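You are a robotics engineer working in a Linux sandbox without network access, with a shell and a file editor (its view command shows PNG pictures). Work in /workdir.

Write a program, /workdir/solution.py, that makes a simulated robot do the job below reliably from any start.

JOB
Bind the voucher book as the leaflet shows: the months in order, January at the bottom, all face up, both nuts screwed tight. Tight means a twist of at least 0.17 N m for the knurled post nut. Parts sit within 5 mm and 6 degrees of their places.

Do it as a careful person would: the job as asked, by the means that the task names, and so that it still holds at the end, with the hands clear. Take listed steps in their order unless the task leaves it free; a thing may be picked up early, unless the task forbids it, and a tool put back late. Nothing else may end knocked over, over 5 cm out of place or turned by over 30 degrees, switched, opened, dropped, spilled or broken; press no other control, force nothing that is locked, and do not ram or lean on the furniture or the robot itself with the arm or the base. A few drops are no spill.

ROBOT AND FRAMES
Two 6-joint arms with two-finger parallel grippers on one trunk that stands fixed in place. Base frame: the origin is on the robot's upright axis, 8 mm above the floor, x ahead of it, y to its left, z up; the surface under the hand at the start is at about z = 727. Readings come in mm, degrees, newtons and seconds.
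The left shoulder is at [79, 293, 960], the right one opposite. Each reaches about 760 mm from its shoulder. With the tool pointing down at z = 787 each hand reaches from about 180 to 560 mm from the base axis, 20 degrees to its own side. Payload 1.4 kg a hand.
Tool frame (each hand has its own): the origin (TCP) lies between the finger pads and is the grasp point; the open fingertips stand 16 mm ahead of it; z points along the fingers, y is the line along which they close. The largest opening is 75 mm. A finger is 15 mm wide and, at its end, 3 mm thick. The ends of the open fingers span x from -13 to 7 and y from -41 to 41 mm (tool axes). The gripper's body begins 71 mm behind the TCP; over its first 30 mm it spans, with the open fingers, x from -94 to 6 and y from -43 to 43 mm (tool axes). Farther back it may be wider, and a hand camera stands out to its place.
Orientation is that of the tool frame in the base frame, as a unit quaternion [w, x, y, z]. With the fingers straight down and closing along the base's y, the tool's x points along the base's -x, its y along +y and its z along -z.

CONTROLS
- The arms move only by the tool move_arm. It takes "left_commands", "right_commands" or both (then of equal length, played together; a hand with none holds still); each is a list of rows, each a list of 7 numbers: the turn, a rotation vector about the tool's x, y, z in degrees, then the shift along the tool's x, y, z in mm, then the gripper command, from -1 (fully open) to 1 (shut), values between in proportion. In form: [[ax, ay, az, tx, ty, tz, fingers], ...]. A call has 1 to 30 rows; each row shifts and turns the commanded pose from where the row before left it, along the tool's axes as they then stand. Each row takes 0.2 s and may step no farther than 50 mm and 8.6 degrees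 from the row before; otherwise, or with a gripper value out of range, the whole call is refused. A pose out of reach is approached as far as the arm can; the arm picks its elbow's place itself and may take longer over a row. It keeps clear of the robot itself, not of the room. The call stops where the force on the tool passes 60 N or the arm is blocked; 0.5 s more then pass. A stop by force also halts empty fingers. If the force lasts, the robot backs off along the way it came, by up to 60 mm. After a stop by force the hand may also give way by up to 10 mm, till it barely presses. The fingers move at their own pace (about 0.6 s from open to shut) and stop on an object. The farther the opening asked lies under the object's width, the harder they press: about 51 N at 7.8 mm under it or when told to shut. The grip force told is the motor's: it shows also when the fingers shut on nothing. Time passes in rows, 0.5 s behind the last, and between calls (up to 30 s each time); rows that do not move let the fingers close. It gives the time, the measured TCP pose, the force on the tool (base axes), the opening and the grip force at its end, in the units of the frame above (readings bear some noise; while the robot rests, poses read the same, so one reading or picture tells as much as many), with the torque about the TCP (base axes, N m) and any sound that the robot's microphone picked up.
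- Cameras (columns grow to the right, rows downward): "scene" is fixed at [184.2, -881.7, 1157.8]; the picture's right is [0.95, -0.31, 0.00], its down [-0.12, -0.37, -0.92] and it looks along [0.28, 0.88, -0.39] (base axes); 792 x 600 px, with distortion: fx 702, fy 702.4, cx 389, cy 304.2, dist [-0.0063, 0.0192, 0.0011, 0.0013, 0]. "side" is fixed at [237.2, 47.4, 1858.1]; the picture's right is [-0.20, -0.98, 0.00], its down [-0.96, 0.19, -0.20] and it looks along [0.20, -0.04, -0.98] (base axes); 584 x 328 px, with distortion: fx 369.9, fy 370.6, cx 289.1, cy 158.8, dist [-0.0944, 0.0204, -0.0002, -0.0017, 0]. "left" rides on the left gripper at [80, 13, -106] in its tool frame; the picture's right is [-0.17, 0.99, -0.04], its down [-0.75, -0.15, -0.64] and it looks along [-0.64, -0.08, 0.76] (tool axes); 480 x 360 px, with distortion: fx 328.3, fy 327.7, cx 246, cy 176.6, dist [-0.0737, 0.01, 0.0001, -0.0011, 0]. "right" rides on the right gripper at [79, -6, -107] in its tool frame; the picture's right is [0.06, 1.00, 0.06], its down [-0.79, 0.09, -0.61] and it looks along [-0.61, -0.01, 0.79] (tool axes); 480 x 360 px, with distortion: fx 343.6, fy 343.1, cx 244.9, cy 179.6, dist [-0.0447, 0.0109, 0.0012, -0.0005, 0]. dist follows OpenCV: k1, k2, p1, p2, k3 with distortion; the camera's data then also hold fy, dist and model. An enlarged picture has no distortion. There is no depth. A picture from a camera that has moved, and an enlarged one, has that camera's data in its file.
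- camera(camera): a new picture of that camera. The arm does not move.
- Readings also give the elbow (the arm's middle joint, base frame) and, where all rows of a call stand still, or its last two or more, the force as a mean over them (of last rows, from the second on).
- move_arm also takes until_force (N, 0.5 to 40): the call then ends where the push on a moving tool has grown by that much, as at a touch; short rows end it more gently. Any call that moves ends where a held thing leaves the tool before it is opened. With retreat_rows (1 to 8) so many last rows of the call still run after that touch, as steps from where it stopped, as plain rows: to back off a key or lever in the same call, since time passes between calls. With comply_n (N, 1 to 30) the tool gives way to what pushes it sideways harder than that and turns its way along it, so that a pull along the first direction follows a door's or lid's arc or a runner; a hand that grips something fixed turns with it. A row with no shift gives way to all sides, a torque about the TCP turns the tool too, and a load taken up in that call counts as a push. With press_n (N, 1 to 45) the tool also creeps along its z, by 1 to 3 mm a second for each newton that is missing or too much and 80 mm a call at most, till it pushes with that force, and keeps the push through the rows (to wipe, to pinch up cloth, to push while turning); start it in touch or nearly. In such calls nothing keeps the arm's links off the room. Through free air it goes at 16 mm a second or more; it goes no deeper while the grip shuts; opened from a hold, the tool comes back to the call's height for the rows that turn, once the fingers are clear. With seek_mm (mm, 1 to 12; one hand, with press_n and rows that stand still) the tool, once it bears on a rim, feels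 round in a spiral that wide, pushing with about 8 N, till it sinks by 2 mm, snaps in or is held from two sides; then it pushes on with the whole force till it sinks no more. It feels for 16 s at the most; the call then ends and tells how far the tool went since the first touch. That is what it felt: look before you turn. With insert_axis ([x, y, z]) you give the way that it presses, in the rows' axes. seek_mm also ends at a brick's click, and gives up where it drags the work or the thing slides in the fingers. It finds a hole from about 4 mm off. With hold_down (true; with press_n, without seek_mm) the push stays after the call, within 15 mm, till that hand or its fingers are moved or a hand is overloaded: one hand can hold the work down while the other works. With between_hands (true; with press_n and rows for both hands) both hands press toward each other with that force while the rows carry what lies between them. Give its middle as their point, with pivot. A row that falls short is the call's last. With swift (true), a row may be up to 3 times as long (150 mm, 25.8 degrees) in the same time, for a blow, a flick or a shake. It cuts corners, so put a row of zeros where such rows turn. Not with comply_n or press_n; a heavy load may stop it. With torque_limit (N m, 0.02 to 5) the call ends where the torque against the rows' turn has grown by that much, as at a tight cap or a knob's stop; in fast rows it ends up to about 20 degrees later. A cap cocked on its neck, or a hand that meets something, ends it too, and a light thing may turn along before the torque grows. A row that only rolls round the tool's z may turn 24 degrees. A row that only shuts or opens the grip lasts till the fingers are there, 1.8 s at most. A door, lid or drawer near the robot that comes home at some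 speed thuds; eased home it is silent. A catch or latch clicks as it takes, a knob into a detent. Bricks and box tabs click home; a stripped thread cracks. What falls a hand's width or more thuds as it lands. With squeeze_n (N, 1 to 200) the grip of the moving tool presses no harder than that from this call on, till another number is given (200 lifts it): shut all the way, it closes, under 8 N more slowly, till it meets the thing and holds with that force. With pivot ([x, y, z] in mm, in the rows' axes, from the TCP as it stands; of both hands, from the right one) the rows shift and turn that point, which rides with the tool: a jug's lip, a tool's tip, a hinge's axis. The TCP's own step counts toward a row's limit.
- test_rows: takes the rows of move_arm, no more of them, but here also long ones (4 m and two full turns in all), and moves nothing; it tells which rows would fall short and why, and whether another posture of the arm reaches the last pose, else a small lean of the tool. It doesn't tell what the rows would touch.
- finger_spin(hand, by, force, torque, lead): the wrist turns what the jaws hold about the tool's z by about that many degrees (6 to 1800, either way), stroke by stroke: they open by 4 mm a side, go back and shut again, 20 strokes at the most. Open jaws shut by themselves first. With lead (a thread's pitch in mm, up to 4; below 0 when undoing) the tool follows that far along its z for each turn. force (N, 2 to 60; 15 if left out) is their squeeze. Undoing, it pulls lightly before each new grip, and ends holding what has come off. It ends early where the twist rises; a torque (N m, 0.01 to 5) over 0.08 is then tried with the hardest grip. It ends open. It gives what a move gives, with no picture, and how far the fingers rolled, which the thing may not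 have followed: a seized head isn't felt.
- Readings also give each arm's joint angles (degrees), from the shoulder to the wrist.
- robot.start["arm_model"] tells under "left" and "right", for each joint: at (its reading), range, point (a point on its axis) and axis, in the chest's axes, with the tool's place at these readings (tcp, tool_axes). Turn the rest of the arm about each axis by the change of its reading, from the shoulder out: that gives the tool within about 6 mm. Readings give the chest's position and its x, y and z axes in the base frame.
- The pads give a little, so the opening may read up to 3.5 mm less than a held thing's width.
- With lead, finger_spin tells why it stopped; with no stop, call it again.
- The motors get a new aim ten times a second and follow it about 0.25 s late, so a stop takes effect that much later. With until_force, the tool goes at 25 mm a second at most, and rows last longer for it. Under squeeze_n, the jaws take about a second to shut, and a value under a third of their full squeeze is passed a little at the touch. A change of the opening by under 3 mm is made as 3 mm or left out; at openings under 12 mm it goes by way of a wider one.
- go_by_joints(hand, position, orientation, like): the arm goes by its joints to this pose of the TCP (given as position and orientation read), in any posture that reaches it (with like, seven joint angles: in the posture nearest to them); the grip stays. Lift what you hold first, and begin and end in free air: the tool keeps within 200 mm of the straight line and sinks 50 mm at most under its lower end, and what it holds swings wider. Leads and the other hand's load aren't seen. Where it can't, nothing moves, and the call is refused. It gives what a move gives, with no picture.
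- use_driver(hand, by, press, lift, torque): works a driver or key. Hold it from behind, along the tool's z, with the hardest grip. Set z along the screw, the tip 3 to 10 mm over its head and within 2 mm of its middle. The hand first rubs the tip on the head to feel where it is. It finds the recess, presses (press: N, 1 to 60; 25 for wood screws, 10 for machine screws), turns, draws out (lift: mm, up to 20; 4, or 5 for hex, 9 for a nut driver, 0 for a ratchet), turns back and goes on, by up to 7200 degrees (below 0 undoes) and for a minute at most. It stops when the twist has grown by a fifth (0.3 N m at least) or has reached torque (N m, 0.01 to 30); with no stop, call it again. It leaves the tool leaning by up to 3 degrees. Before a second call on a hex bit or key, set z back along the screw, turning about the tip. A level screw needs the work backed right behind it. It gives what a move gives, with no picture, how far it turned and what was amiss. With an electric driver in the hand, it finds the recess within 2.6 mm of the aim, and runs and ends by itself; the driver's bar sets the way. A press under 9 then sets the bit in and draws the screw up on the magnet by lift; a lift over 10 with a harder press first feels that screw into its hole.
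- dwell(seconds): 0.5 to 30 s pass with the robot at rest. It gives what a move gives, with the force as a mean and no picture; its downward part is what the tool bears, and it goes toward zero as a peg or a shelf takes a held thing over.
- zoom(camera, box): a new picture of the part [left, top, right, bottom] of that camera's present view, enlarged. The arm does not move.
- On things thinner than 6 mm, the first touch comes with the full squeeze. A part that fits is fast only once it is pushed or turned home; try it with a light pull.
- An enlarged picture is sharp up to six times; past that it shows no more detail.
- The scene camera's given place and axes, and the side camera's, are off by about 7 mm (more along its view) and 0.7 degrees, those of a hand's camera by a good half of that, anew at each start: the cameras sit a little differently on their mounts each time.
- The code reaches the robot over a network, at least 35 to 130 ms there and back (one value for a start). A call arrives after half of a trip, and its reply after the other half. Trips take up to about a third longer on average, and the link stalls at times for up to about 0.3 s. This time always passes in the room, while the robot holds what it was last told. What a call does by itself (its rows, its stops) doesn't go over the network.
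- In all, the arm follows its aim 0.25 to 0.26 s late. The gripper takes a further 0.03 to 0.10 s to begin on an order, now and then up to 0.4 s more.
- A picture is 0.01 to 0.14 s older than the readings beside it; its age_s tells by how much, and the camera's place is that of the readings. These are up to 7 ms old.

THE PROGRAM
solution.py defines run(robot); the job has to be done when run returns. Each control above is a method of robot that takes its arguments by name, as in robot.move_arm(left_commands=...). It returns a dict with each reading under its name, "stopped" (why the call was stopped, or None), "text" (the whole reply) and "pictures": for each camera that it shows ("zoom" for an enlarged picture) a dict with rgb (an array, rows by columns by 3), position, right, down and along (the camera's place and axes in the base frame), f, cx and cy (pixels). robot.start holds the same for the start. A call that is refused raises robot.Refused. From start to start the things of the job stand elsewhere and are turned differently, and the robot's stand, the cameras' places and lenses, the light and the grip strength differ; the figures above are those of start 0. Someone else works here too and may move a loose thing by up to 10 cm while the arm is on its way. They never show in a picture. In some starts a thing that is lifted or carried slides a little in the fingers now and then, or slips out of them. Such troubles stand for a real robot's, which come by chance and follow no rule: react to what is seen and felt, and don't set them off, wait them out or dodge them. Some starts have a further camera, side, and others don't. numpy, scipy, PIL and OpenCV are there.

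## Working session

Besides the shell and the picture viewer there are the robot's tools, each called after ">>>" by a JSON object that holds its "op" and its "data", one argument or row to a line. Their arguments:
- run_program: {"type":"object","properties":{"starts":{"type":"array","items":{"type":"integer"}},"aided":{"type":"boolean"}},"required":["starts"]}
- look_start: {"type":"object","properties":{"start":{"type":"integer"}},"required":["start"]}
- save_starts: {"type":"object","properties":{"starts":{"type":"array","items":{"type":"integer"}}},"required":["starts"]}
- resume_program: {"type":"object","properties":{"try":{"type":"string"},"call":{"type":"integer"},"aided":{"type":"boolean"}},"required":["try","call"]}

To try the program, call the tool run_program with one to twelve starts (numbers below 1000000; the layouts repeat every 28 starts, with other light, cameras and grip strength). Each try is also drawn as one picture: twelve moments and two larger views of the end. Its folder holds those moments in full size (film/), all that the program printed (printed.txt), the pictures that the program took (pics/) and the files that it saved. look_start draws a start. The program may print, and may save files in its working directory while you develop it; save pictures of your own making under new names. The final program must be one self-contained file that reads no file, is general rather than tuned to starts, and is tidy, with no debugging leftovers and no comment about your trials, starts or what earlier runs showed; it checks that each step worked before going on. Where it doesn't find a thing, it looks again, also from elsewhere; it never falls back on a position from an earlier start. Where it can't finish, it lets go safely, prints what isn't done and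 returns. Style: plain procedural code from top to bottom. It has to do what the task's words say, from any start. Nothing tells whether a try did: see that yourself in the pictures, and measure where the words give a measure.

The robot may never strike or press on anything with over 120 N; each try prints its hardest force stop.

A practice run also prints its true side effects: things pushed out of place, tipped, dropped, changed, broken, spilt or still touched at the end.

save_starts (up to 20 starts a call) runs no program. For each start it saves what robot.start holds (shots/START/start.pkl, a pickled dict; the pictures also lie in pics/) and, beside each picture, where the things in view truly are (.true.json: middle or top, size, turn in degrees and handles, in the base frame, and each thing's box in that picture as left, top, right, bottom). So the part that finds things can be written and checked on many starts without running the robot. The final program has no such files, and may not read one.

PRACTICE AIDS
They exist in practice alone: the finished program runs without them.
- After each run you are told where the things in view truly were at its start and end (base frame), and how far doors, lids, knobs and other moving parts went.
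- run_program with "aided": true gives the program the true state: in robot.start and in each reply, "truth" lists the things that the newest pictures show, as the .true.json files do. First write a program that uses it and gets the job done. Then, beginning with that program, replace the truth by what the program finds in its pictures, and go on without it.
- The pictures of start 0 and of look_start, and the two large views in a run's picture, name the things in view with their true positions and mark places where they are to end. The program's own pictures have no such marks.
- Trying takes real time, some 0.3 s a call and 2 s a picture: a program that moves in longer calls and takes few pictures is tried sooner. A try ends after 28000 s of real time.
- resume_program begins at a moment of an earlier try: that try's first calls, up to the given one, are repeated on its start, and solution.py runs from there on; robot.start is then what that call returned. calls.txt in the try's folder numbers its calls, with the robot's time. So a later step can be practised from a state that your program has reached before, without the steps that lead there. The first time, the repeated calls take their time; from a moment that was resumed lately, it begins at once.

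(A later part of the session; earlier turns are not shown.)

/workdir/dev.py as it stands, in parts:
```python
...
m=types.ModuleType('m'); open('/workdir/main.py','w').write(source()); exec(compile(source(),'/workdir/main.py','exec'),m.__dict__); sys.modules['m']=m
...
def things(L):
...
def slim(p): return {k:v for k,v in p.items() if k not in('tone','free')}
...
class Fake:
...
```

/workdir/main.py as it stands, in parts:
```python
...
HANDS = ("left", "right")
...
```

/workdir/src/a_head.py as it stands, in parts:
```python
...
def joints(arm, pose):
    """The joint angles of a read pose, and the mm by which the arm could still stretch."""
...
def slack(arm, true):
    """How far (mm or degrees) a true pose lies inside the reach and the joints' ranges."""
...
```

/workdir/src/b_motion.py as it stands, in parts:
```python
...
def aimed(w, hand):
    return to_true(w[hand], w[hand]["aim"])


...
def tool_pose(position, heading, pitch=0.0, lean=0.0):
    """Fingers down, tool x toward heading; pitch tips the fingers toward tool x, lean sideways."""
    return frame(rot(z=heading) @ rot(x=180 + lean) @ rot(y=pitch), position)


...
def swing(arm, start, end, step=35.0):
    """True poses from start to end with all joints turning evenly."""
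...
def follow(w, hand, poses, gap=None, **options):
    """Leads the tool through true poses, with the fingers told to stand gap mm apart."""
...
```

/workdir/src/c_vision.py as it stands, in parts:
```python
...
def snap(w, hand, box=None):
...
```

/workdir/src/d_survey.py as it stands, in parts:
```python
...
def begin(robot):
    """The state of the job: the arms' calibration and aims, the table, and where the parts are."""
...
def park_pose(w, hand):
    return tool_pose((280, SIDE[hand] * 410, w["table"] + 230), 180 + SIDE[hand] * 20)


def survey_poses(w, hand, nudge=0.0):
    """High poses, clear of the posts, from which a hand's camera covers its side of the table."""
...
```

```bash
cd /workdir && cat src/c_vision.py src/d_survey.py dev.py mont.py
```

```text
# ---------------------------------------------------------------- pictures

def given_camera(picture):
    axes = np.array([picture["right"], picture["down"], picture["along"]]).T
    return frame(Rotation.from_matrix(axes).as_matrix(), picture["position"])


def pixels(picture, points):
    """Projects points that are given in the camera's frame."""
    depth = np.maximum(points[..., 2], 1.0)
    x, y = points[..., 0] / depth, points[..., 1] / depth
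    k1, k2, p1, p2, k3 = picture.get("dist", np.zeros(5))
    rr = np.minimum(x * x + y * y, 2.0)
    gain = 1 + rr * (k1 + rr * (k2 + rr * k3)) + np.clip(2 * (p1 * y + p2 * x), -0.1, 0.1)
    return np.stack([picture["f"] * (x * gain + p2 * rr) + picture["cx"],
                     picture.get("fy", picture["f"]) * (y * gain + p1 * rr) + picture["cy"]], -1)


def project(picture, points):
    return pixels(picture, apply(inv(picture["camera"]), points))


def sample(image, places):
    flat = np.clip(places, -9, 9999).astype(np.float32).reshape(len(places), -1, 2)
    values = cv2.remap(image, flat, None, cv2.INTER_LINEAR, borderMode=cv2.BORDER_REPLICATE)
    return values.reshape(places.shape[:-1] + image.shape[2:])


def free_view(picture, mount, gap):
    """1 where a hand's picture isn't covered by its own gripper."""
    hidden = np.zeros(picture["rgb"].shape[:2], np.uint8)
    finger = np.array([(7, 0, 16), (7, 2, 16), (-5, 0, 16), (7, 0, -62), (7, 19, -48), (7, 20, -62),
                       (-60, 0, -36), (-94, 20, -45)])
    solids = [(finger + (0, gap / 2, 0)) * (1, side, 1) for side in (-1, 1)]
    solids.append(list(itertools.product((6, -94), (-60, 60), (-64, -85))))
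    for solid in solids:
        hull = cv2.convexHull(pixels(picture, apply(inv(mount), solid)).round().astype(np.int32))
        cv2.fillConvexPoly(hidden, hull, 1)
    hidden = cv2.dilate(hidden, np.ones((2 * round(picture["f"] / 110) + 1,) * 2, np.uint8))
    hidden[:3] = hidden[-3:] = hidden[:, :3] = hidden[:, -3:] = 1
    return (1 - hidden).astype(np.float32)


def register(w, picture):
    """Gives a hand's picture its calibrated camera pose and its mask."""
    arm = w[picture["hand"]]
    picture["tool"] = to_true(arm, picture["read"])
    picture["camera"] = picture["tool"] @ arm["mount"]
    picture["free"] = free_view(picture, arm["mount"], picture["gap"])
    return picture


def snap(w, hand, box=None):
    if box is None:
        picture = dict(w["robot"].camera(camera=hand)["pictures"][hand])
    else:
        picture = dict(w["robot"].zoom(camera=hand, box=[int(edge) for edge in box])["pictures"]["zoom"])
    picture.update(hand=hand, gap=opening(w, hand), read=given_camera(picture) @ inv(w[hand]["given_mount"]),
                   tone=np.log(picture["rgb"].astype(np.float32) + 40) * 1.15)
    return register(w, picture)


def colours(pictures, pose, points):
    """The mean colour at points of a part over the pictures that show them, else NaN."""
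    total, count = 0.0, 0.0
    for picture in pictures:
        places = project(picture, apply(pose, points))
        weight = (sample(picture["free"], places) > 0.99)[:, None] / norm(picture["camera"][:3, 3] - pose[:3, 3]) ** 4
        total, count = total + weight * sample(picture["rgb"], places), count + weight
    return total / np.where(count > 0, count, np.nan)


def patch(pictures, pose, scale, xs, ys):
    """The colours seen over a rectangle of a part's top face."""
    points = [(x, y, 0) for x in np.linspace(*xs, 12) for y in np.linspace(*ys, 5)]
    values = colours(pictures, pose, np.array(points) * scale)
    values = values[~np.isnan(values[:, 0])]
    return values if len(values) >= 20 else None


# ---------------------------------------------------------------- finding parts by their outlines

def outline(kind, step=3.0):
    """Points on the edges of a top face, their outward normals, and the edge (0 to 3) or ring they lie on."""
    a, b = SIZE[kind][0] / 2, SIZE[kind][1] / 2
    boxes, rings = [(0, a)], [(centre, BORE, -1) for centre in HOLES[kind]]
    if kind == "nut":
        boxes, rings = [], [((0, 0), 3.2, -1), ((0, 0), 11.8, 1)]
    if kind == "rack":
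        boxes = [(side * (a - RAIL_WIDTH / 2), RAIL_WIDTH / 2) for side in (-1, 1)]
    rows = []
    for middle, a in boxes:
        for group, (nx, ny) in enumerate(((1, 0), (-1, 0), (0, 1), (0, -1))):
            half = (b if nx else a) - 2.5
            rows += [(middle + nx * a + ny * t, ny * b + nx * t, nx, ny, group)
                     for t in np.linspace(-half, half, int(2 * half / step) + 2)]
    for group, ((x, y), radius, sense) in enumerate(rings, 4):
        for t in np.linspace(0, 2 * np.pi, max(16, int(9 * radius / step)), endpoint=False):
            c, s = math.cos(t), math.sin(t)
            rows.append((x + radius * c, y + radius * s, sense * c, sense * s, group))
    rows = np.array(rows)
    return np.pad(rows[:, :2], ((0, 0), (0, 1))), np.pad(rows[:, 2:4], ((0, 0), (0, 1))), rows[:, 4].astype(int)


def edge_map(pictures, grid):
    """Edge directions (as doubled angles) that the pictures show on a level grid."""
    total, count = np.zeros(grid.shape[:2] + (2,), np.float32), np.full(grid.shape[:2], 1e-6, np.float32)
    for picture in pictures:
        coarse = grid[::4, ::4]
        places = project(picture, coarse).astype(np.float32)
        near = ((200 / norm(coarse - picture["camera"][:3, 3])) ** 4).astype(np.float32)
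        rows, columns = np.indices(grid.shape[:2], np.float32) / 4
        places, near = (cv2.remap(m, columns, rows, cv2.INTER_LINEAR) for m in (places, near))
        weight = cv2.erode(sample(picture["free"], places), np.ones((5, 5))) * near
        if not weight.any():
            continue
        top = cv2.GaussianBlur(sample(picture["tone"], places), (0, 0), 0.8)
        gx, gy = cv2.Sobel(top, -1, 1, 0, scale=1 / 8), cv2.Sobel(top, -1, 0, 1, scale=1 / 8)
        xx, yy, xy = (cv2.transform(m, np.ones((1, 3))) for m in (gx * gx, gy * gy, gx * gy))
        total += np.stack([xx - yy, 2 * xy], -1) * (weight / (xx + yy + 0.035 ** 2))[..., None]
        count += weight
    return cv2.GaussianBlur(total / count[..., None], (0, 0), 0.8)


def search(pictures, kind, scale, centre, reach, yaws=None, most=3):
    """Level poses round centre at which the outline matches best, as (score, pose)."""
    cell = 1.0 if kind == "nut" else 2.0
    if yaws is None:
        yaws = {"nut": [0], "bundle": range(0, 360, 3), "cover": range(0, 360, 3)}.get(kind, range(-180, 0, 3))
    half = int(math.hypot(*SIZE[kind][:2]) * scale / 2 / cell) + 2
    nx, ny = half + (np.broadcast_to(reach, 2) / cell).astype(int)
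    xs, ys = (np.arange(-2 * n, 2 * n + 1) * cell / 2 for n in (nx, ny))
    grid = np.stack(np.broadcast_arrays(xs[None, :], ys[:, None], 0.0), -1) + centre
    edges = np.ascontiguousarray(edge_map(pictures, grid)[::2, ::2])
    points, normals, groups = outline(kind, cell / 2)
    weights = 1 / np.sqrt(np.bincount(groups)[groups])
    best = np.full((2 * (ny - half) + 1, 2 * (nx - half) + 1), -1, np.float32)
    best_yaw = np.zeros_like(best)
    for yaw in yaws:
        at = (points @ rot(z=yaw).T * scale / cell + half).round().astype(int)
        u, v, _ = rot(z=yaw) @ normals.T
        template = np.zeros((2 * half + 1, 2 * half + 1, 2), np.float32)
        np.add.at(template, (at[:, 1], at[:, 0]), np.stack([u * u - v * v, 2 * u * v], -1) * weights[:, None])
        score = cv2.matchTemplate(edges, template, cv2.TM_CCORR) / np.float32(weights.sum())
        best_yaw[score > best] = yaw
        best = np.maximum(best, score)
    found = []
    while len(found) < most and best.max() > 0.2:
        i, j = np.unravel_index(best.argmax(), best.shape)
        found.append((float(best[i, j]), frame(rot(z=best_yaw[i, j]), grid[2 * (i + half), 2 * (j + half)])))
        cv2.circle(best, (int(j), int(i)), int(max(SIZE[kind][1] * 0.7, 12) / cell), 0, -1)
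    return found


def edge_offsets(picture, pose, kind, scale, span):
    """For each outline point: pixels to the nearest edge, their change with the pose, and weights."""
    points, normals, groups = outline(kind)
    points = points * scale
    view = inv(picture["camera"]) @ pose
    at = pixels(picture, apply(view, points))
    seen = sample(picture["free"], at) > 0.99
    if seen.sum() < 8:
        return None

    def moved(step):
        return pixels(picture, apply(view, points + step)) - at

    along = moved(0.1 * np.cross(UP, normals))
    along /= norm(along)[:, None] + 1e-9
    across = np.stack([along[:, 1], -along[:, 0]], -1)
    per_mm = picture["f"] / max(view[2, 3], 30)
    width = 0.6 * span * max(per_mm, 1)
    steps = np.linspace(-2.5, 2.5, 41) * max(width, 1.2)
    taps = np.where(groups < 4, 1, 0.3)[:, None, None] * np.linspace(-per_mm, per_mm, 5)[:, None] * along[:, None]
    places = (at[:, None] + steps[:, None] * across[:, None])[:, :, None] + taps[:, None]
    profile = cv2.GaussianBlur(sample(picture["tone"], places).mean(2), (21, 1), 0.6 / (steps[1] - steps[0]))
    slope = norm(np.gradient(profile, steps, axis=1))
    inner = slope[:, 1:-1]
    peaks = (inner >= slope[:, :-2]) & (inner > slope[:, 2:])
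    k = (peaks * inner / (inner + 0.15) * np.exp(-0.5 * (steps[1:-1] / (1.5 * width)) ** 2)).argmax(1)
    before, peak, after = (slope[np.arange(len(k)), k + n] for n in range(3))
    offset = steps[k + 1] + (steps[1] - steps[0]) * np.clip((after - before) / (4 * peak - 2 * before - 2 * after + 1e-9), -1, 1)
    # A side face that is too narrow to resolve draws the edge toward its middle.
    wall = (moved(-UP * SIZE[kind][2] * scale) * across).sum(1) * (((inv(view)[:3, 3] - points) * normals).sum(1) > 0)
    narrow = np.abs(wall) < 2.5
    strength = seen * peaks[np.arange(len(k)), k] * peak ** 2 / (peak ** 2 + 0.03 ** 2)
    motions = [np.radians(np.cross(axis, points)) for axis in np.eye(3)] + list(np.eye(3))
    change = np.stack([(moved(0.01 * motion) * across).sum(1) * 100 for motion in motions], 1)
    return {"offset": offset - 0.4 * wall * narrow, "change": change, "strength": strength, "seen": seen,
            "weight": strength / np.where(narrow, 1 + wall ** 2, 1.5), "group": groups,
            "width": np.full(len(k), width), "near": np.full(len(k), max(0.8, 0.5 * per_mm))}


def fit(pictures, kind, scale, start, tip=1.0, rise=2.0):
    """Moves a pose onto the edges in the pictures; tip and rise say how far it may tilt and leave its height."""
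    pose, hold = start, 1 / np.array([tip, tip, 20, 30, 30, rise], float) ** 2
    loose = 1.0 if len(pictures) == 1 else 1.8
    for span in (4, 3, 2, 1.5 * loose, loose, loose):
        views = [view for view in (edge_offsets(p, pose, kind, scale, span) for p in pictures) if view]
        if not views:
            return {"pose": start, "score": 0.0, "seen": 0.0, "groups": np.zeros(6)}
        e = {key: np.concatenate([view[key] for view in views]) for key in views[0]}
        back = inv(pose) @ start
        step = np.zeros(6)
        for _ in range(4):
            weight = e["weight"] / (1 + ((e["offset"] - e["change"] @ step) / (0.7 * e["width"])) ** 2) ** 2
            step = np.linalg.solve(e["change"].T @ (e["change"] * weight[:, None]) + np.diag(hold),
                                   e["change"].T @ (weight * e["offset"]) + hold * np.r_[rotvec(back), back[:3, 3]])
        pose = pose @ frame(rot(*step[:3]), step[3:])
    good = e["strength"] * (np.abs(e["offset"] - e["change"] @ step) < loose * e["near"])
    return {"pose": pose, "score": good.sum() / e["seen"].sum(), "seen": np.any([v["seen"] for v in views], 0).mean(),
            "groups": np.bincount(e["group"], good, 6) / np.maximum(np.bincount(e["group"], e["seen"], 6), 1)}


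def print_contrast(pictures, pose, scale):
    """How much darker the month's name is than the blank band between the holes."""
    name, blank = patch(pictures, pose, scale, (-54, -28), (-6, 8)), patch(pictures, pose, scale, (-32, 20), (14, 24))
    return 0.0 if name is None or blank is None else 1 - name.mean() / (blank.mean() + 1)


def month_costs(pictures, pose, scale):
    """How badly a bundle matches each month: the colour tells the quarter, the tab's place the month in it."""
    face = patch(pictures, pose, scale, (36, 58), (-6, 11))
    tabs = [patch(pictures, pose, scale, (65.5, 71), (y - 4, y + 4)) for y in (-18, 0, 18)]
    if face is None or any(tab is None for tab in tabs):
        return np.full(12, 3.0)
    face, tabs = np.log(np.median(face, 0) + 10), np.log(np.array([np.median(tab, 0) for tab in tabs]) + 10)
    to_chroma = np.array([[1, -0.5, -0.5], [0, 0.866, -0.866]])
    costs = []
    for hue, place in itertools.product(QUARTER_HUES, range(3)):
        bare = np.delete(tabs, place, 0)
        tab, unlike = to_chroma @ (tabs[place] - bare.mean(0)), norm(to_chroma @ (bare[0] - bare[1]))
        off_hue = abs(wrap(bearing(to_chroma @ (tabs[place] + face)) - hue))
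        costs.append(off_hue / 40 + min(2.0, (unlike + 0.05) / (norm(tab) + 0.01)))
    return np.array(costs)


# ---------------------------------------------------------------- calibration

def begin(robot):
    """The state of the job: the arms' calibration and aims, the table, and where the parts are."""
    w = {"robot": robot, "reply": robot.start, "table": robot.start["chest position"][2] - 225, "scale": 1.0,
         "parts": {}, "bound": []}
    for hand in HANDS:
        read = read_pose(robot.start, hand)
        mount = inv(read) @ given_camera(robot.start["pictures"][hand])
        x, y, _ = robot.start["arm_model"][hand]["point"][0]
        w[hand] = {"base": np.array([x, y, round(robot.start["chest position"][2])]), "aim": read,
                   "gap": FULL_OPENING, "given_mount": mount, "mount": mount, "flange": np.eye(4),
                   "offset": np.zeros(6), "give": np.zeros(6), "usual_error": np.zeros(6), "load": None,
                   "lens": robot.start["pictures"][hand]}
    return w


def park_pose(w, hand):
    return tool_pose((280, SIDE[hand] * 410, w["table"] + 230), 180 + SIDE[hand] * 20)


def survey_poses(w, hand, nudge=0.0):
    """High poses, clear of the posts, from which a hand's camera covers its side of the table."""
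    views = ((330, 470, 215, 75, 20), (470, 450, 190, 95, 25), (420, 330, 230, 150, 0), (490, 400, 185, 200, -12),
             (500, 270, 185, 175, -12), (480, 140, 185, 155, -12), (400, 60, 200, 150, 5), (480, 90, 190, 255, 20),
             (360, 60, 225, 245, 30), (290, 210, 205, 275, 25), (430, 230, 175, 280, 30), (560, 190, 195, 275, 20),
             (540, 360, 200, 285, 15), (380, 430, 215, 300, 15))
    return [tool_pose((x - abs(nudge), SIDE[hand] * (y + nudge), w["table"] + z), SIDE[hand] * heading, pitch)
            for x, y, z, heading, pitch in views]


def find_mount(arm, pictures):
    """Corrects the camera's place on the hand from where it sees the open fingertips."""
    grey = np.mean([picture["rgb"].max(2) for picture in pictures], 0).astype(np.float32)
    mount, tips = arm["given_mount"], []
    ys, zs = np.meshgrid(np.arange(22, 56, 0.2), np.arange(-12, 36, 0.2))
    for side in (-1, 1):
        plane = np.stack([np.full_like(ys, 7), side * ys, zs], -1)
        view = sample(grey, pixels(pictures[0], apply(inv(mount), plane)))
        dark = view < (np.percentile(view, 3) + np.percentile(view, 60)) / 2
        _, labels, stats, _ = cv2.connectedComponentsWithStats(dark.astype(np.uint8))
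        finger = labels == 1 + (stats[1:, cv2.CC_STAT_AREA] * (stats[1:, cv2.CC_STAT_TOP] == 0)).argmax()
        end = zs[finger].max()
        tips.append(np.array([7, side * ys[finger & (zs > end - 2)].mean(), end]))
    stretch = (pictures[0]["gap"] + 1.2) / norm(tips[1] - tips[0])
    return frame(mount[:3, :3], (7, 0, 15.3) - stretch * (np.mean(tips, 0) - mount[:3, 3]))


def whole_bundles(w, picture, starts, tip, rise):
    """The bundles that one picture shows in full, as (picture, pose in the camera's frame at nominal size)."""
    found = []
    for scale, start in starts:
        result = fit([picture], "bundle", scale, start, tip, rise)
        if result["score"] > 0.75 and result["seen"] > 0.85 and print_contrast([picture], result["pose"], scale) > 0.25:
            view = inv(picture["camera"]) @ result["pose"]
            view[:3, 3] /= scale
            if all(norm(view[:3, 3] - other[:3, 3]) > 40 for _, other in found):
                found.append((picture, view))
    return found


def first_sightings(w, picture):
    """Looks for bundles of unknown size below an uncalibrated camera."""
    below = picture["camera"][:3, 3] + 60 * picture["camera"][:3, 2]
    below[2] = w["table"] + 8
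    matches = [(score, scale, pose) for scale in (0.88, 0.94, 1.0, 1.06, 1.12)
               for score, pose in search([picture], "bundle", scale, below, 170, range(0, 180, 4))]
    matches.sort(key=lambda match: -match[0])
    starts = [(scale, pose @ frame(rot(z=turn))) for _, scale, pose in matches[:6] for turn in (0, 180)]
    return whole_bundles(w, picture, starts, 6, 25)


def calibrate(w, sightings):
    """Fits the joints' errors, the table's height and the parts' scale to bundles seen from many poses."""
    spots, owners = [], []
    for picture, view in sightings:
        pose = picture["camera"] @ view
        eye, ray = picture["camera"][:3, 3], pose[:3, 3] - picture["camera"][:3, 3]
        spot = np.r_[(eye + ray * (w["table"] + 8 - eye[2]) / ray[2])[:2], bearing(pose[:3, 0])]
        same = [k for k, other in enumerate(spots) if norm(other[:2] - spot[:2]) < 45 and abs(wrap(other[2] - spot[2])) < 12]
        owners.append(same[0] if same else len(spots))
        if not same:
            spots.append(spot)
    shape = corners("bundle", 1)
    rays = np.array([apply(view, shape) for _, view in sightings])
    rays /= norm(rays)[..., None]
    spread = np.array(([0.5, 1.5, 1.5, 2.5, 2.5, 2.5] + [0.05, 0.06, 0.5, 0.5] + [0.7] * 3 + [1.5] * 3) * 2 + [15, 0.08])
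    first_table, cameras = w["table"], {}

    def adopt(x):
        for hand, part in zip(HANDS, (x[:16], x[16:32])):
            w[hand].update(offset=part[:6], give=np.r_[0, part[6:10], 0], flange=frame(rot(*part[10:13]), part[13:]))
        w["table"], w["scale"] = first_table + x[32], 1 + x[33]

    def misfit(x):
        adopt(x)
        key = x[:32].tobytes()
        if key not in cameras:
            cameras[key] = np.array([to_true(w[p["hand"]], p["read"]) @ w[p["hand"]]["mount"] for p, _ in sightings])
        places = np.array([apply(hinge("z", yaw, (px, py, w["table"] + 8 * w["scale"])), shape * w["scale"])
                           for px, py, yaw in x[34:].reshape(-1, 3)])
        seen = (places[owners] - cameras[key][:, None, :3, 3]) @ cameras[key][:, :3, :3]
        error = (seen / norm(seen)[..., None] - rays) * 330
        common = error.mean(1, keepdims=True)
        return np.r_[((error - common) / 0.3).ravel(), (common / 0.6).ravel(), x[:34] / spread]

    x = np.r_[np.zeros(34), np.ravel(spots)]
    for loss in ("soft_l1", "cauchy"):
        x = least_squares(misfit, x, loss=loss, f_scale=3, x_scale=np.r_[spread, np.full(3 * len(spots), 5)], max_nfev=25).x
    adopt(x)
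    for hand in HANDS:
        w[hand]["usual_error"] = joint_errors(w[hand], np.array([0, 30, 45, 60, 0, 0]))
    return [hinge("z", yaw, (px, py, w["table"] + 8 * w["scale"])) for px, py, yaw in x[34:].reshape(-1, 3)], misfit(x)


import pickle,glob,json,time,sys,os,re
import numpy as np, cv2
np.set_printoptions(precision=2,suppress=True,linewidth=200)
def source(): return ''.join(open(f).read() for f in sorted(glob.glob('/workdir/src/*.py'))).rstrip()+'\n'
import types
m=types.ModuleType('m'); open('/workdir/main.py','w').write(source()); exec(compile(source(),'/workdir/main.py','exec'),m.__dict__); sys.modules['m']=m
from mont import mont
def things(L):
    T={}
    for t in L:
        n=t['name'].split()[0].capitalize() if 'bundle' in t['name'] else t['name'].split()[-1]
        b='bundle' in t['name']
        c=np.array([*t['centre'][:2],t['foot_top_z'][1] if n!='back' else t['foot_top_z'][0]+6])-b*m.rot(z=t['yaw'])@[6,0,0]
        T[n]=m.frame(m.rot(z=t['yaw']),c)
        if n=='back': T['scale']=(t['size'][0]+t['size'][2])/279; T['table']=t['foot_top_z'][0]
    return T
def truth(s): return things([t for f in glob.glob(f'/workdir/shots/{s}/pics/*.true.json') for t in json.load(open(f))['things']])
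def draw(p,items=(),k=1):
    im=cv2.resize(p['rgb'],None,fx=k,fy=k,interpolation=cv2.INTER_CUBIC)
    for kind,scale,T,col in items:
        P=m.outline(kind)[0]*scale if isinstance(kind,str) else np.array(kind,float)*scale
        for u in m.project(p,m.apply(T,P)): cv2.circle(im,tuple(((np.clip((u+.5)*k-.5,-99,9999))*16).round().astype(int).tolist()),12,col,-1,cv2.LINE_AA,4)
    return im
def ortho(pics,T,xr,yr,k=1):
    U,V=np.meshgrid(np.arange(xr[0],xr[1],1/k),-np.arange(-yr[1],-yr[0],1/k)); G=m.apply(T,np.stack([U,V,0*U],-1));a=0;b=1e-30
    for p in pics:
        uv=m.project(p,G);wt=(m.sample(p['free'],uv)/m.norm(G-p['camera'][:3,3])**8)[...,None];a=a+wt*m.sample(p['rgb'],uv);b=b+wt
    return (a/b).astype(np.uint8)
def slim(p): return {k:v for k,v in p.items() if k not in('tone','free')}
def fat(p,w=None):
    p['tone']=np.log(p['rgb'].astype(np.float32)+40)*1.15
    if w: m.register(w,p)
    return p
class Fake:
    def __init__(s,st): s.start=st
import sys
from PIL import Image, ImageDraw
def mont(files,out,cols,w):
    ims=[Image.open(f).convert('RGB') if isinstance(f,str) else Image.fromarray(f) for f in files]
    h=max(int(i.height*w/i.width) for i in ims)
    rows=(len(ims)+cols-1)//cols
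    M=Image.new('RGB',(cols*w,rows*h))
    for k,i in enumerate(ims):
        j=i.resize((w,int(i.height*w/i.width)),Image.LANCZOS)
        if isinstance(files[k],str):
            ImageDraw.Draw(j).text((2,2),files[k].replace('runs/','').replace('shots/','').replace('pics/','')[:-4],fill=(255,0,0))
        M.paste(j,((k%cols)*w,(k//cols)*h))
    M.save(out)
if __name__=='__main__':
    mont(sys.argv[4:],sys.argv[1],int(sys.argv[2]),int(sys.argv[3]))
```

View /workdir/start0/pics/000_scene.png

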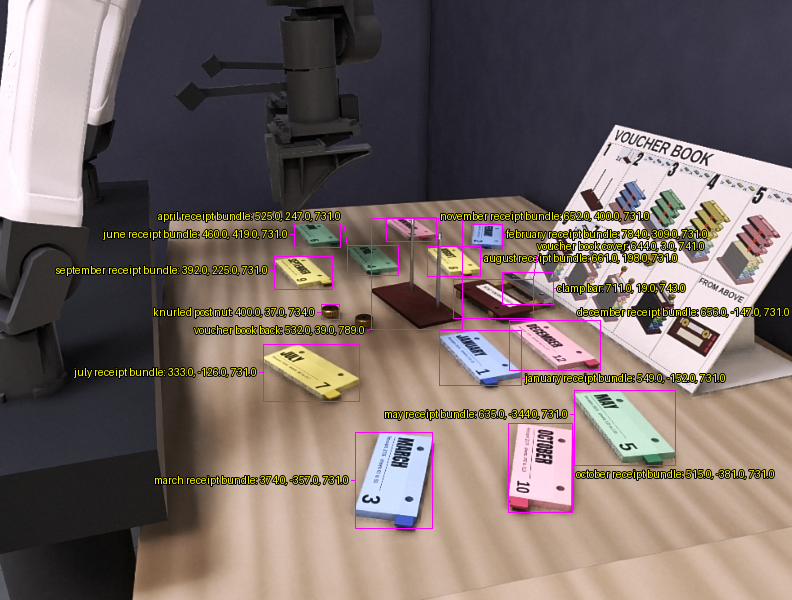

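```bash
cd /workdir && cat t9.py t8.py | head -150; cat solution.py; ls runs runs/005* v
```

```text
from dev import *
from m import *
w=begin(Fake(pickle.load(open('shots/0/start.pkl','rb'))))
for h in HANDS:
    P=[w[h]['aim'],park_pose(w,h)]+survey_poses(w,h)+[park_pose(w,h)]
    print(np.abs(links(w[h],joints(w[h],P[4])[0])[6]-P[4]).max())
    print([round(slack(w[h],p)) for p in P]);print([round(min(x[2,3] for x in swing(w[h],a,b))-735) for a,b in zip(P,P[1:])],[len(swing(w[h],a,b)) for a,b in zip(P,P[1:])])
from vis import *
import json,glob
def truth(s):
    T={}
    for f in glob.glob(f'shots/{s}/pics/*.true.json'):
        for t in json.load(open(f))['things']:
            n=t['name'][:3] if 'bundle' in t['name'] else t['name'].split()[-1]
            c=np.array([*t['centre'][:2],t['foot_top_z'][0]])-('bundle' in t['name'])*rot([0,0,t['yaw']])@[6,0,0]
            T[n]=frame(rot([0,0,t['yaw']]),c)
    return T
def G(flip,pitch,off,mis=0,roll=0,up=0):
    return frame(rot([0,0,180*flip]))@frame(rot([roll,0,0]),[0,0,up])@tool([off,0,14],mis,pitch)
if __name__=='__main__':
  for s in range(20):
    T=truth(s);o=[]
    o.append('back L%d R%d |'%tuple(min(margin(h,T['back']@G(f,25,-25,0,0,u)) for u in (0,135)) for h,f in(('left',0),('right',1))))
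    for n in 'jan feb mar apr may jun jul aug sep oct nov dec'.split():
        c=''.join(h[0].upper() for h,f in(('left',0),('right',1)) if margin(h,T[n]@G(f,25,-25))>4)
        if not c: c=''.join(h[0] for h in BASE if any(margin(h,T[n]@G(f,p,off))>4 for f in(0,1) for p in(25,0,-25,-42) for off in(-40,40)))
        if not c: c=''.join('m' for h in BASE if any(margin(h,T[n]@G(f,p,off,m))>4 for f in(0,1) for p in(25,0,-25,-42) for off in(-45,45) for m in(-15,15)))
        o.append('%-2s'%(c or '.'))
    for n in('cover','bar'):
        for roll in (0,8):
            c=[(abs(m),h[0],p) for h in BASE for f in(0,1) for p in(25,32,-25,-45) for off in(-45,45) for m in range(-70,71,5) for rr in {-roll,roll} if margin(h,T[n]@G(f,p,off,m,rr))>3]
            o.append(f'{n}{roll}:{min(c) if c else None}')
        o.append('D%d'%min(np.linalg.norm(T[n][:2,3]-BASE[h][:2]) for h in BASE))
    print('%2d'%s,*o)
import sys; sys.path.insert(0,'/workdir')
from lib import *
def run(robot):
    init(robot)
    T={t['name'].split()[0][:3] if 'bundle' in t['name'] else t['name'].split()[-1]:t for t in robot.start['truth']}
    z0=T['back']['foot_top_z'][0]
    go('right',tool([300,-450,z0+230],60,20))
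    rng=np.random.default_rng(0)
    def at(n,dx,dy,z,flip=0,pitch=30):
        t=T[n]; yaw=(t['yaw']%180)-180
        return tool(np.array([*t['centre'][:2],z0+z])+rot([0,0,yaw])@[dx,dy,0],yaw+180*flip,pitch)
    h='left'
    go(h,tool([380,200,z0+230],-90,20))
    for n,dx,dy,z in (('back',-15,0,150),('back',-15,-40,150),('back',-15,0,150),('back',-15,25,150),('back',-15,0,150),('back',-55,0,150),('back',-15,0,150),('back',25,0,150),('back',-15,0,150),('back',-15,0,190),('back',-15,0,150),('nut',0,0,150),('nut',0,0,50),('sep',0,0,150),('sep',0,0,50),('apr',0,0,50),('jun',0,0,50),('jun',0,0,150)):
        P=at(n,dx,dy,z);log(n,margin(h,P))
        if margin(h,P)<2: continue
        go(h,P); snap(h,tag=n)
    k=0
    while k<60:
        n=rng.choice(['back','sep','apr','jun','nov','aug'])
        P=tool([*(T[n]['centre'][:2]+rng.normal(0,30,2)),z0+rng.uniform(170,240)],rng.choice([-90,-90,90])+rng.uniform(-60,60),rng.uniform(0,35))
        if margin(h,P)<2 or P[1,3]>480 or P[0,3]>620: continue
        if min(X[2,3] for X in arc(h,S['cmd'][h],P))<z0+160 or max(X[0,3] for X in arc(h,S['cmd'][h],P))>640: continue
        go(h,P); snap(h,tag='cal');k+=1
    go(h,at('back',-15,0,200));go(h,at('back',-15,0,150))
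    for v in range(2):
        for u in range(2): snap(h,[120+u*120,v*120,280+u*120,120+v*120],'tile')
    done()
runs:
002_start0
003_start0
004_start12
005_start0

runs/005_start0:
calls.txt
film
film.png
log.pkl
log.txt
pics
printed.txt
solution.py

v:
a.jpg
b.jpg
b.png
```

```bash
cd /workdir && cat > t9.py <<'E'
from dev import *
from m import *
w=begin(Fake(pickle.load(open('shots/0/start.pkl','rb'))))
h='left'
for v in ((330, 470, 215, 75, 20),(330, 470, 215, 100, 20),(340, 440, 205, 95, 15),(470, 450, 190, 95, 25),(400, 60, 200, 150, 5),(400,60,200,150,-5),(560, 190, 195, 275, 20),(540,180,195,270,20),(540, 360, 200, 285, 15),(520,360,195,285,15)):
    x,y,z,hd,p=v
    P=tool_pose((x,y,w['table']+z),hd,p); print(v,round(slack(w[h],P)),joints(w[h],P))
E
python3 t9.py; cat runs/005_start0/calls.txt | head -8; python3 -c "
import pickle
s=pickle.load(open('/workdir/shots/0/start.pkl','rb'));print(s.keys());print(s['arm_model']['left']);print(s['pictures']['left'].keys())"; cat shots/0/pics/000_side.true.json | head -c 1500
```

```text
(330, 470, 215, 75, 20) -7 (array([ 17.07,  95.07, 108.65,  65.49,  16.85, 123.7 ]), 214.9926648495191)
(330, 470, 215, 100, 20) 22 (array([14.32, 83.77, 96.92, 75.29, 19.94, 94.59]), 173.75752184741822)
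(340, 440, 205, 95, 15) 21 (array([10.79, 84.44, 98.12, 74.77, 14.92, 95.99]), 177.8252365052798)
(470, 450, 190, 95, 25) 20 (array([ 5.48, 54.6 , 64.68, 79.69, 25.  , 90.53]), 80.03340435756024)
(400, 60, 200, 150, 5) -8 (array([-34.58,  35.42,  22.25, 108.15,  -0.4 ,  -4.56]), 9.692205589563343)
(400, 60, 200, 150, -5) 12 (array([-34.87,  50.72,  47.59,  88.15,   0.42,  -4.86]), 43.84985572440098)
(560, 190, 195, 275, 20) 4 (array([ -1.42,  33.84,  25.17,  96.34, -19.87, -96.82]), 12.397861231797094)
(540, 180, 195, 270, 20) 6 (array([ -2.6 ,  37.98,  32.83,  94.21, -19.98, -92.76]), 21.02495520226563)
(540, 360, 200, 285, 15) 0 (array([ 17.3 ,  36.82,  27.71,  99.73, -14.99, -87.62]), 15.012809357880315)
(520, 360, 195, 285, 15) 7 (array([ 18.04,  44.12,  41.99,  92.94, -14.98, -86.85]), 34.25157841988647)
1 3.9 s move_arm
2 7.1 s move_arm
3 8.8 s move_arm
4 8.9 s camera
5 10.6 s move_arm
6 10.8 s camera
7 12.0 s move_arm
8 12.1 s camera
dict_keys(['stopped', 'text', 'clock', 'left_position', 'left_orientation', 'left_wrist_force', 'left_moment', 'left_opening', 'left_finger_force', 'left_joint angles', 'left_elbow', 'right_position', 'right_orientation', 'right_wrist_force', 'right_moment', 'right_opening', 'right_finger_force', 'right_joint angles', 'right_elbow', 'chest position', 'chest axes', 'pictures', 'arm_model'])
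{'at': [20.45, 19.77, 0.0, 89.19, 70.57, 90.19, 20.19], 'range': [[-148.0, 173.0], [-88.0, 118.0], [0.0, 0.0], [2.0, 175.0], [-88.0, 88.0], [2.0, 178.0], [-118.0, 118.0]], 'point': [[60.0, 300.0, -40.9], [78.7, 293.0, 0.0], [78.7, 293.0, 0.0], [162.4, 261.8, 248.4], [397.8, 174.0, 225.6], [435.4, 160.1, 151.9], [398.7, 173.9, 116.3]], 'axis': [[0.0, 0.0, -1.0], [0.3493, 0.937, 0.0], [0.0, 0.0, 0.0], [0.3493, 0.937, 0.0], [0.3493, 0.937, 0.0], [0.937, -0.3493, 0.0083], [-0.0089, -0.0003, 1.0]], 'slides': [False, False, False, False, False, False, False], 'tcp': [355.9, 174.1, -15.1], 'tool_axes': [[-1.0, 0.0045, -0.0089], [0.0045, 1.0, 0.0003], [0.0089, 0.0003, -1.0]]}
dict_keys(['position', 'right', 'down', 'along', 'f', 'cx', 'cy', 'fy', 'dist', 'model', 'age_s', 'rgb'])
{"time_s": 0.0, "things": [{"name": "voucher book back", "centre": [532.0, 39.0, 789.0], "size": [155.0, 72.0, 124.0], "yaw": -81.0, "tilt": 0, "foot_top_z": [727.0, 851.0], "box": [243, 119, 296, 160]}, {"name": "january receipt bundle", "centre": [549.0, -152.0, 731.0], "size": [137.0, 56.0, 8.0], "yaw": -89.0, "tilt": 0, "foot_top_z": [727.0, 735.0], "box": [304, 111, 350, 132]}, {"name": "february receipt bundle", "centre": [784.0, 309.0, 731.0], "size": [137.0, 56.0, 8.0], "yaw": -117.0, "tilt": 0, "foot_top_z": [727.0, 735.0], "box": [152, 72, 195, 98]}, {"name": "march receipt bundle", "centre": [374.0, -357.0, 731.0], "size": [137.0, 56.0, 8.0], "yaw": -118.0, "tilt": 0, "foot_top_z": [727.0, 735.0], "box": [383, 151, 426, 179]}, {"name": "april receipt bundle", "centre": [525.0, 247.0, 731.0], "size": [137.0, 56.0, 8.0], "yaw": -89.0, "tilt": 0, "foot_top_z": [727.0, 735.0]}, {"name": "may receipt bundle", "centre": [635.0, -344.0, 731.0], "size": [137.0, 56.0, 8.0], "yaw": -99.0, "tilt": 0, "foot_top_z":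 [727.0, 735.0], "box": [357, 79, 400, 98]}, {"name": "june receipt bundle", "centre": [460.0, 419.0, 731.0], "size": [137.0, 56.0, 8.0], "yaw": -87.0, "tilt": 0, "foot_top_z": [727.0, 735.0], "box": [132, 172, 176, 200]}, {"name": "july receipt bundle", "centre": [333.0, -126.0, 731.0], "size": [137.0, 56.0, 8.0], "yaw": -65.0, "tilt": 0, "foot_top_z": [727.0, 735.0], "box": [312, 188, 349, 210]}, {"name": "august receipt bundle", "centre": [661.0, 198.0, 731.0], "s
```

```bash
cd /workdir && python3 - <<'E'
import re
s=open('src/d_survey.py').read()
s=s.replace("(330, 470, 215, 75, 20)","(340, 450, 205, 95, 15)").replace("(400, 60, 200, 150, 5)","(400, 60, 200, 150, -5)").replace("(560, 190, 195, 275, 20)","(540, 180, 195, 270, 20)").replace("(540, 360, 200, 285, 15)","(520, 360, 195, 285, 15)")
open('src/d_survey.py','w').write(s)
E
cat > harness.py <<'E'
"""Development wrapper: logs every call, keeps truth, writes checkpoints."""
from dev import *
import traceback
LOG=[None]
def log(*a):
    if LOG[0] is None: LOG[0]=open('log.txt','w')
    print(*a,file=LOG[0],flush=True)
class Logged:
    def __init__(s,robot,n=0):
        LOG[0]=None
        s.r=robot; s.start=robot.start; s.Refused=robot.Refused; s.n=n; s.T={}; s.raw={}; s.note(robot.start)
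    def note(s,rep):
        if rep.get('truth'):
            s.T.update(things(rep['truth']))
            s.raw.update({(t['name'].split()[0].capitalize() if 'bundle' in t['name'] else t['name'].split()[-1]):dict(t,n=s.n) for t in rep['truth']})
    def __getattr__(s,name):
        def call(**k):
            rep=getattr(s.r,name)(**k); s.n+=1; s.note(rep)
            if name in('camera','zoom'): log(f'  #{s.n} {name} {k}'); return rep
            hs=[h for h in m.HANDS if h+'_commands' in k or k.get('hand')==h] or m.HANDS
            o={a:b for a,b in k.items() if 'commands' not in a}
            for h in hs:
                if h+'_position' in rep:
                    log(f"  #{s.n} t={rep['clock']:.1f} {name} {h[0]} n={len(k.get(h+'_commands',[]))} {o or ''} p={rep[h+'_position']} F={rep.get(h+'_mean force',rep[h+'_wrist_force'])} M={rep[h+'_moment']} gap={rep[h+'_opening']} grip={rep[h+'_finger_force']} {rep['stopped'] or ''}",{a:b for a,b in rep.items() if not a.startswith(('left_','right_','chest')) and a not in('stopped','text','clock','pictures','truth')} or '')
            if name!='move_arm' or rep['stopped']: log('     ',[l for l in rep['text'].split('\n') if not l.startswith(('left_','right_','chest','clock'))])
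            return rep
        return call
def save(x,name): pickle.dump(x,open(name,'wb'))
def tr(robot,n):
    t=robot.raw.get(n); return None if t is None else (n,t['n'],t['centre'],t['yaw'],t['tilt'],t['foot_top_z'])
E
cat > solution.py <<'E'
import sys; sys.path.insert(0,'/workdir')
from harness import *
from m import *
def run(robot):
    robot=Logged(robot); w=begin(robot); pics=[]
    for h in HANDS: follow(w,h,swing(w[h],aimed(w,h),park_pose(w,h)))
    for h in HANDS:
        for P in survey_poses(w,h):
            follow(w,h,swing(w[h],aimed(w,h),P)+[P]); pics.append(snap(w,h))
        follow(w,h,swing(w[h],aimed(w,h),park_pose(w,h)))
    st=dict(robot.start)
    save((st,[slim(p) for p in pics],robot.T),'survey.pkl')
E
```

```text
(no output)
```

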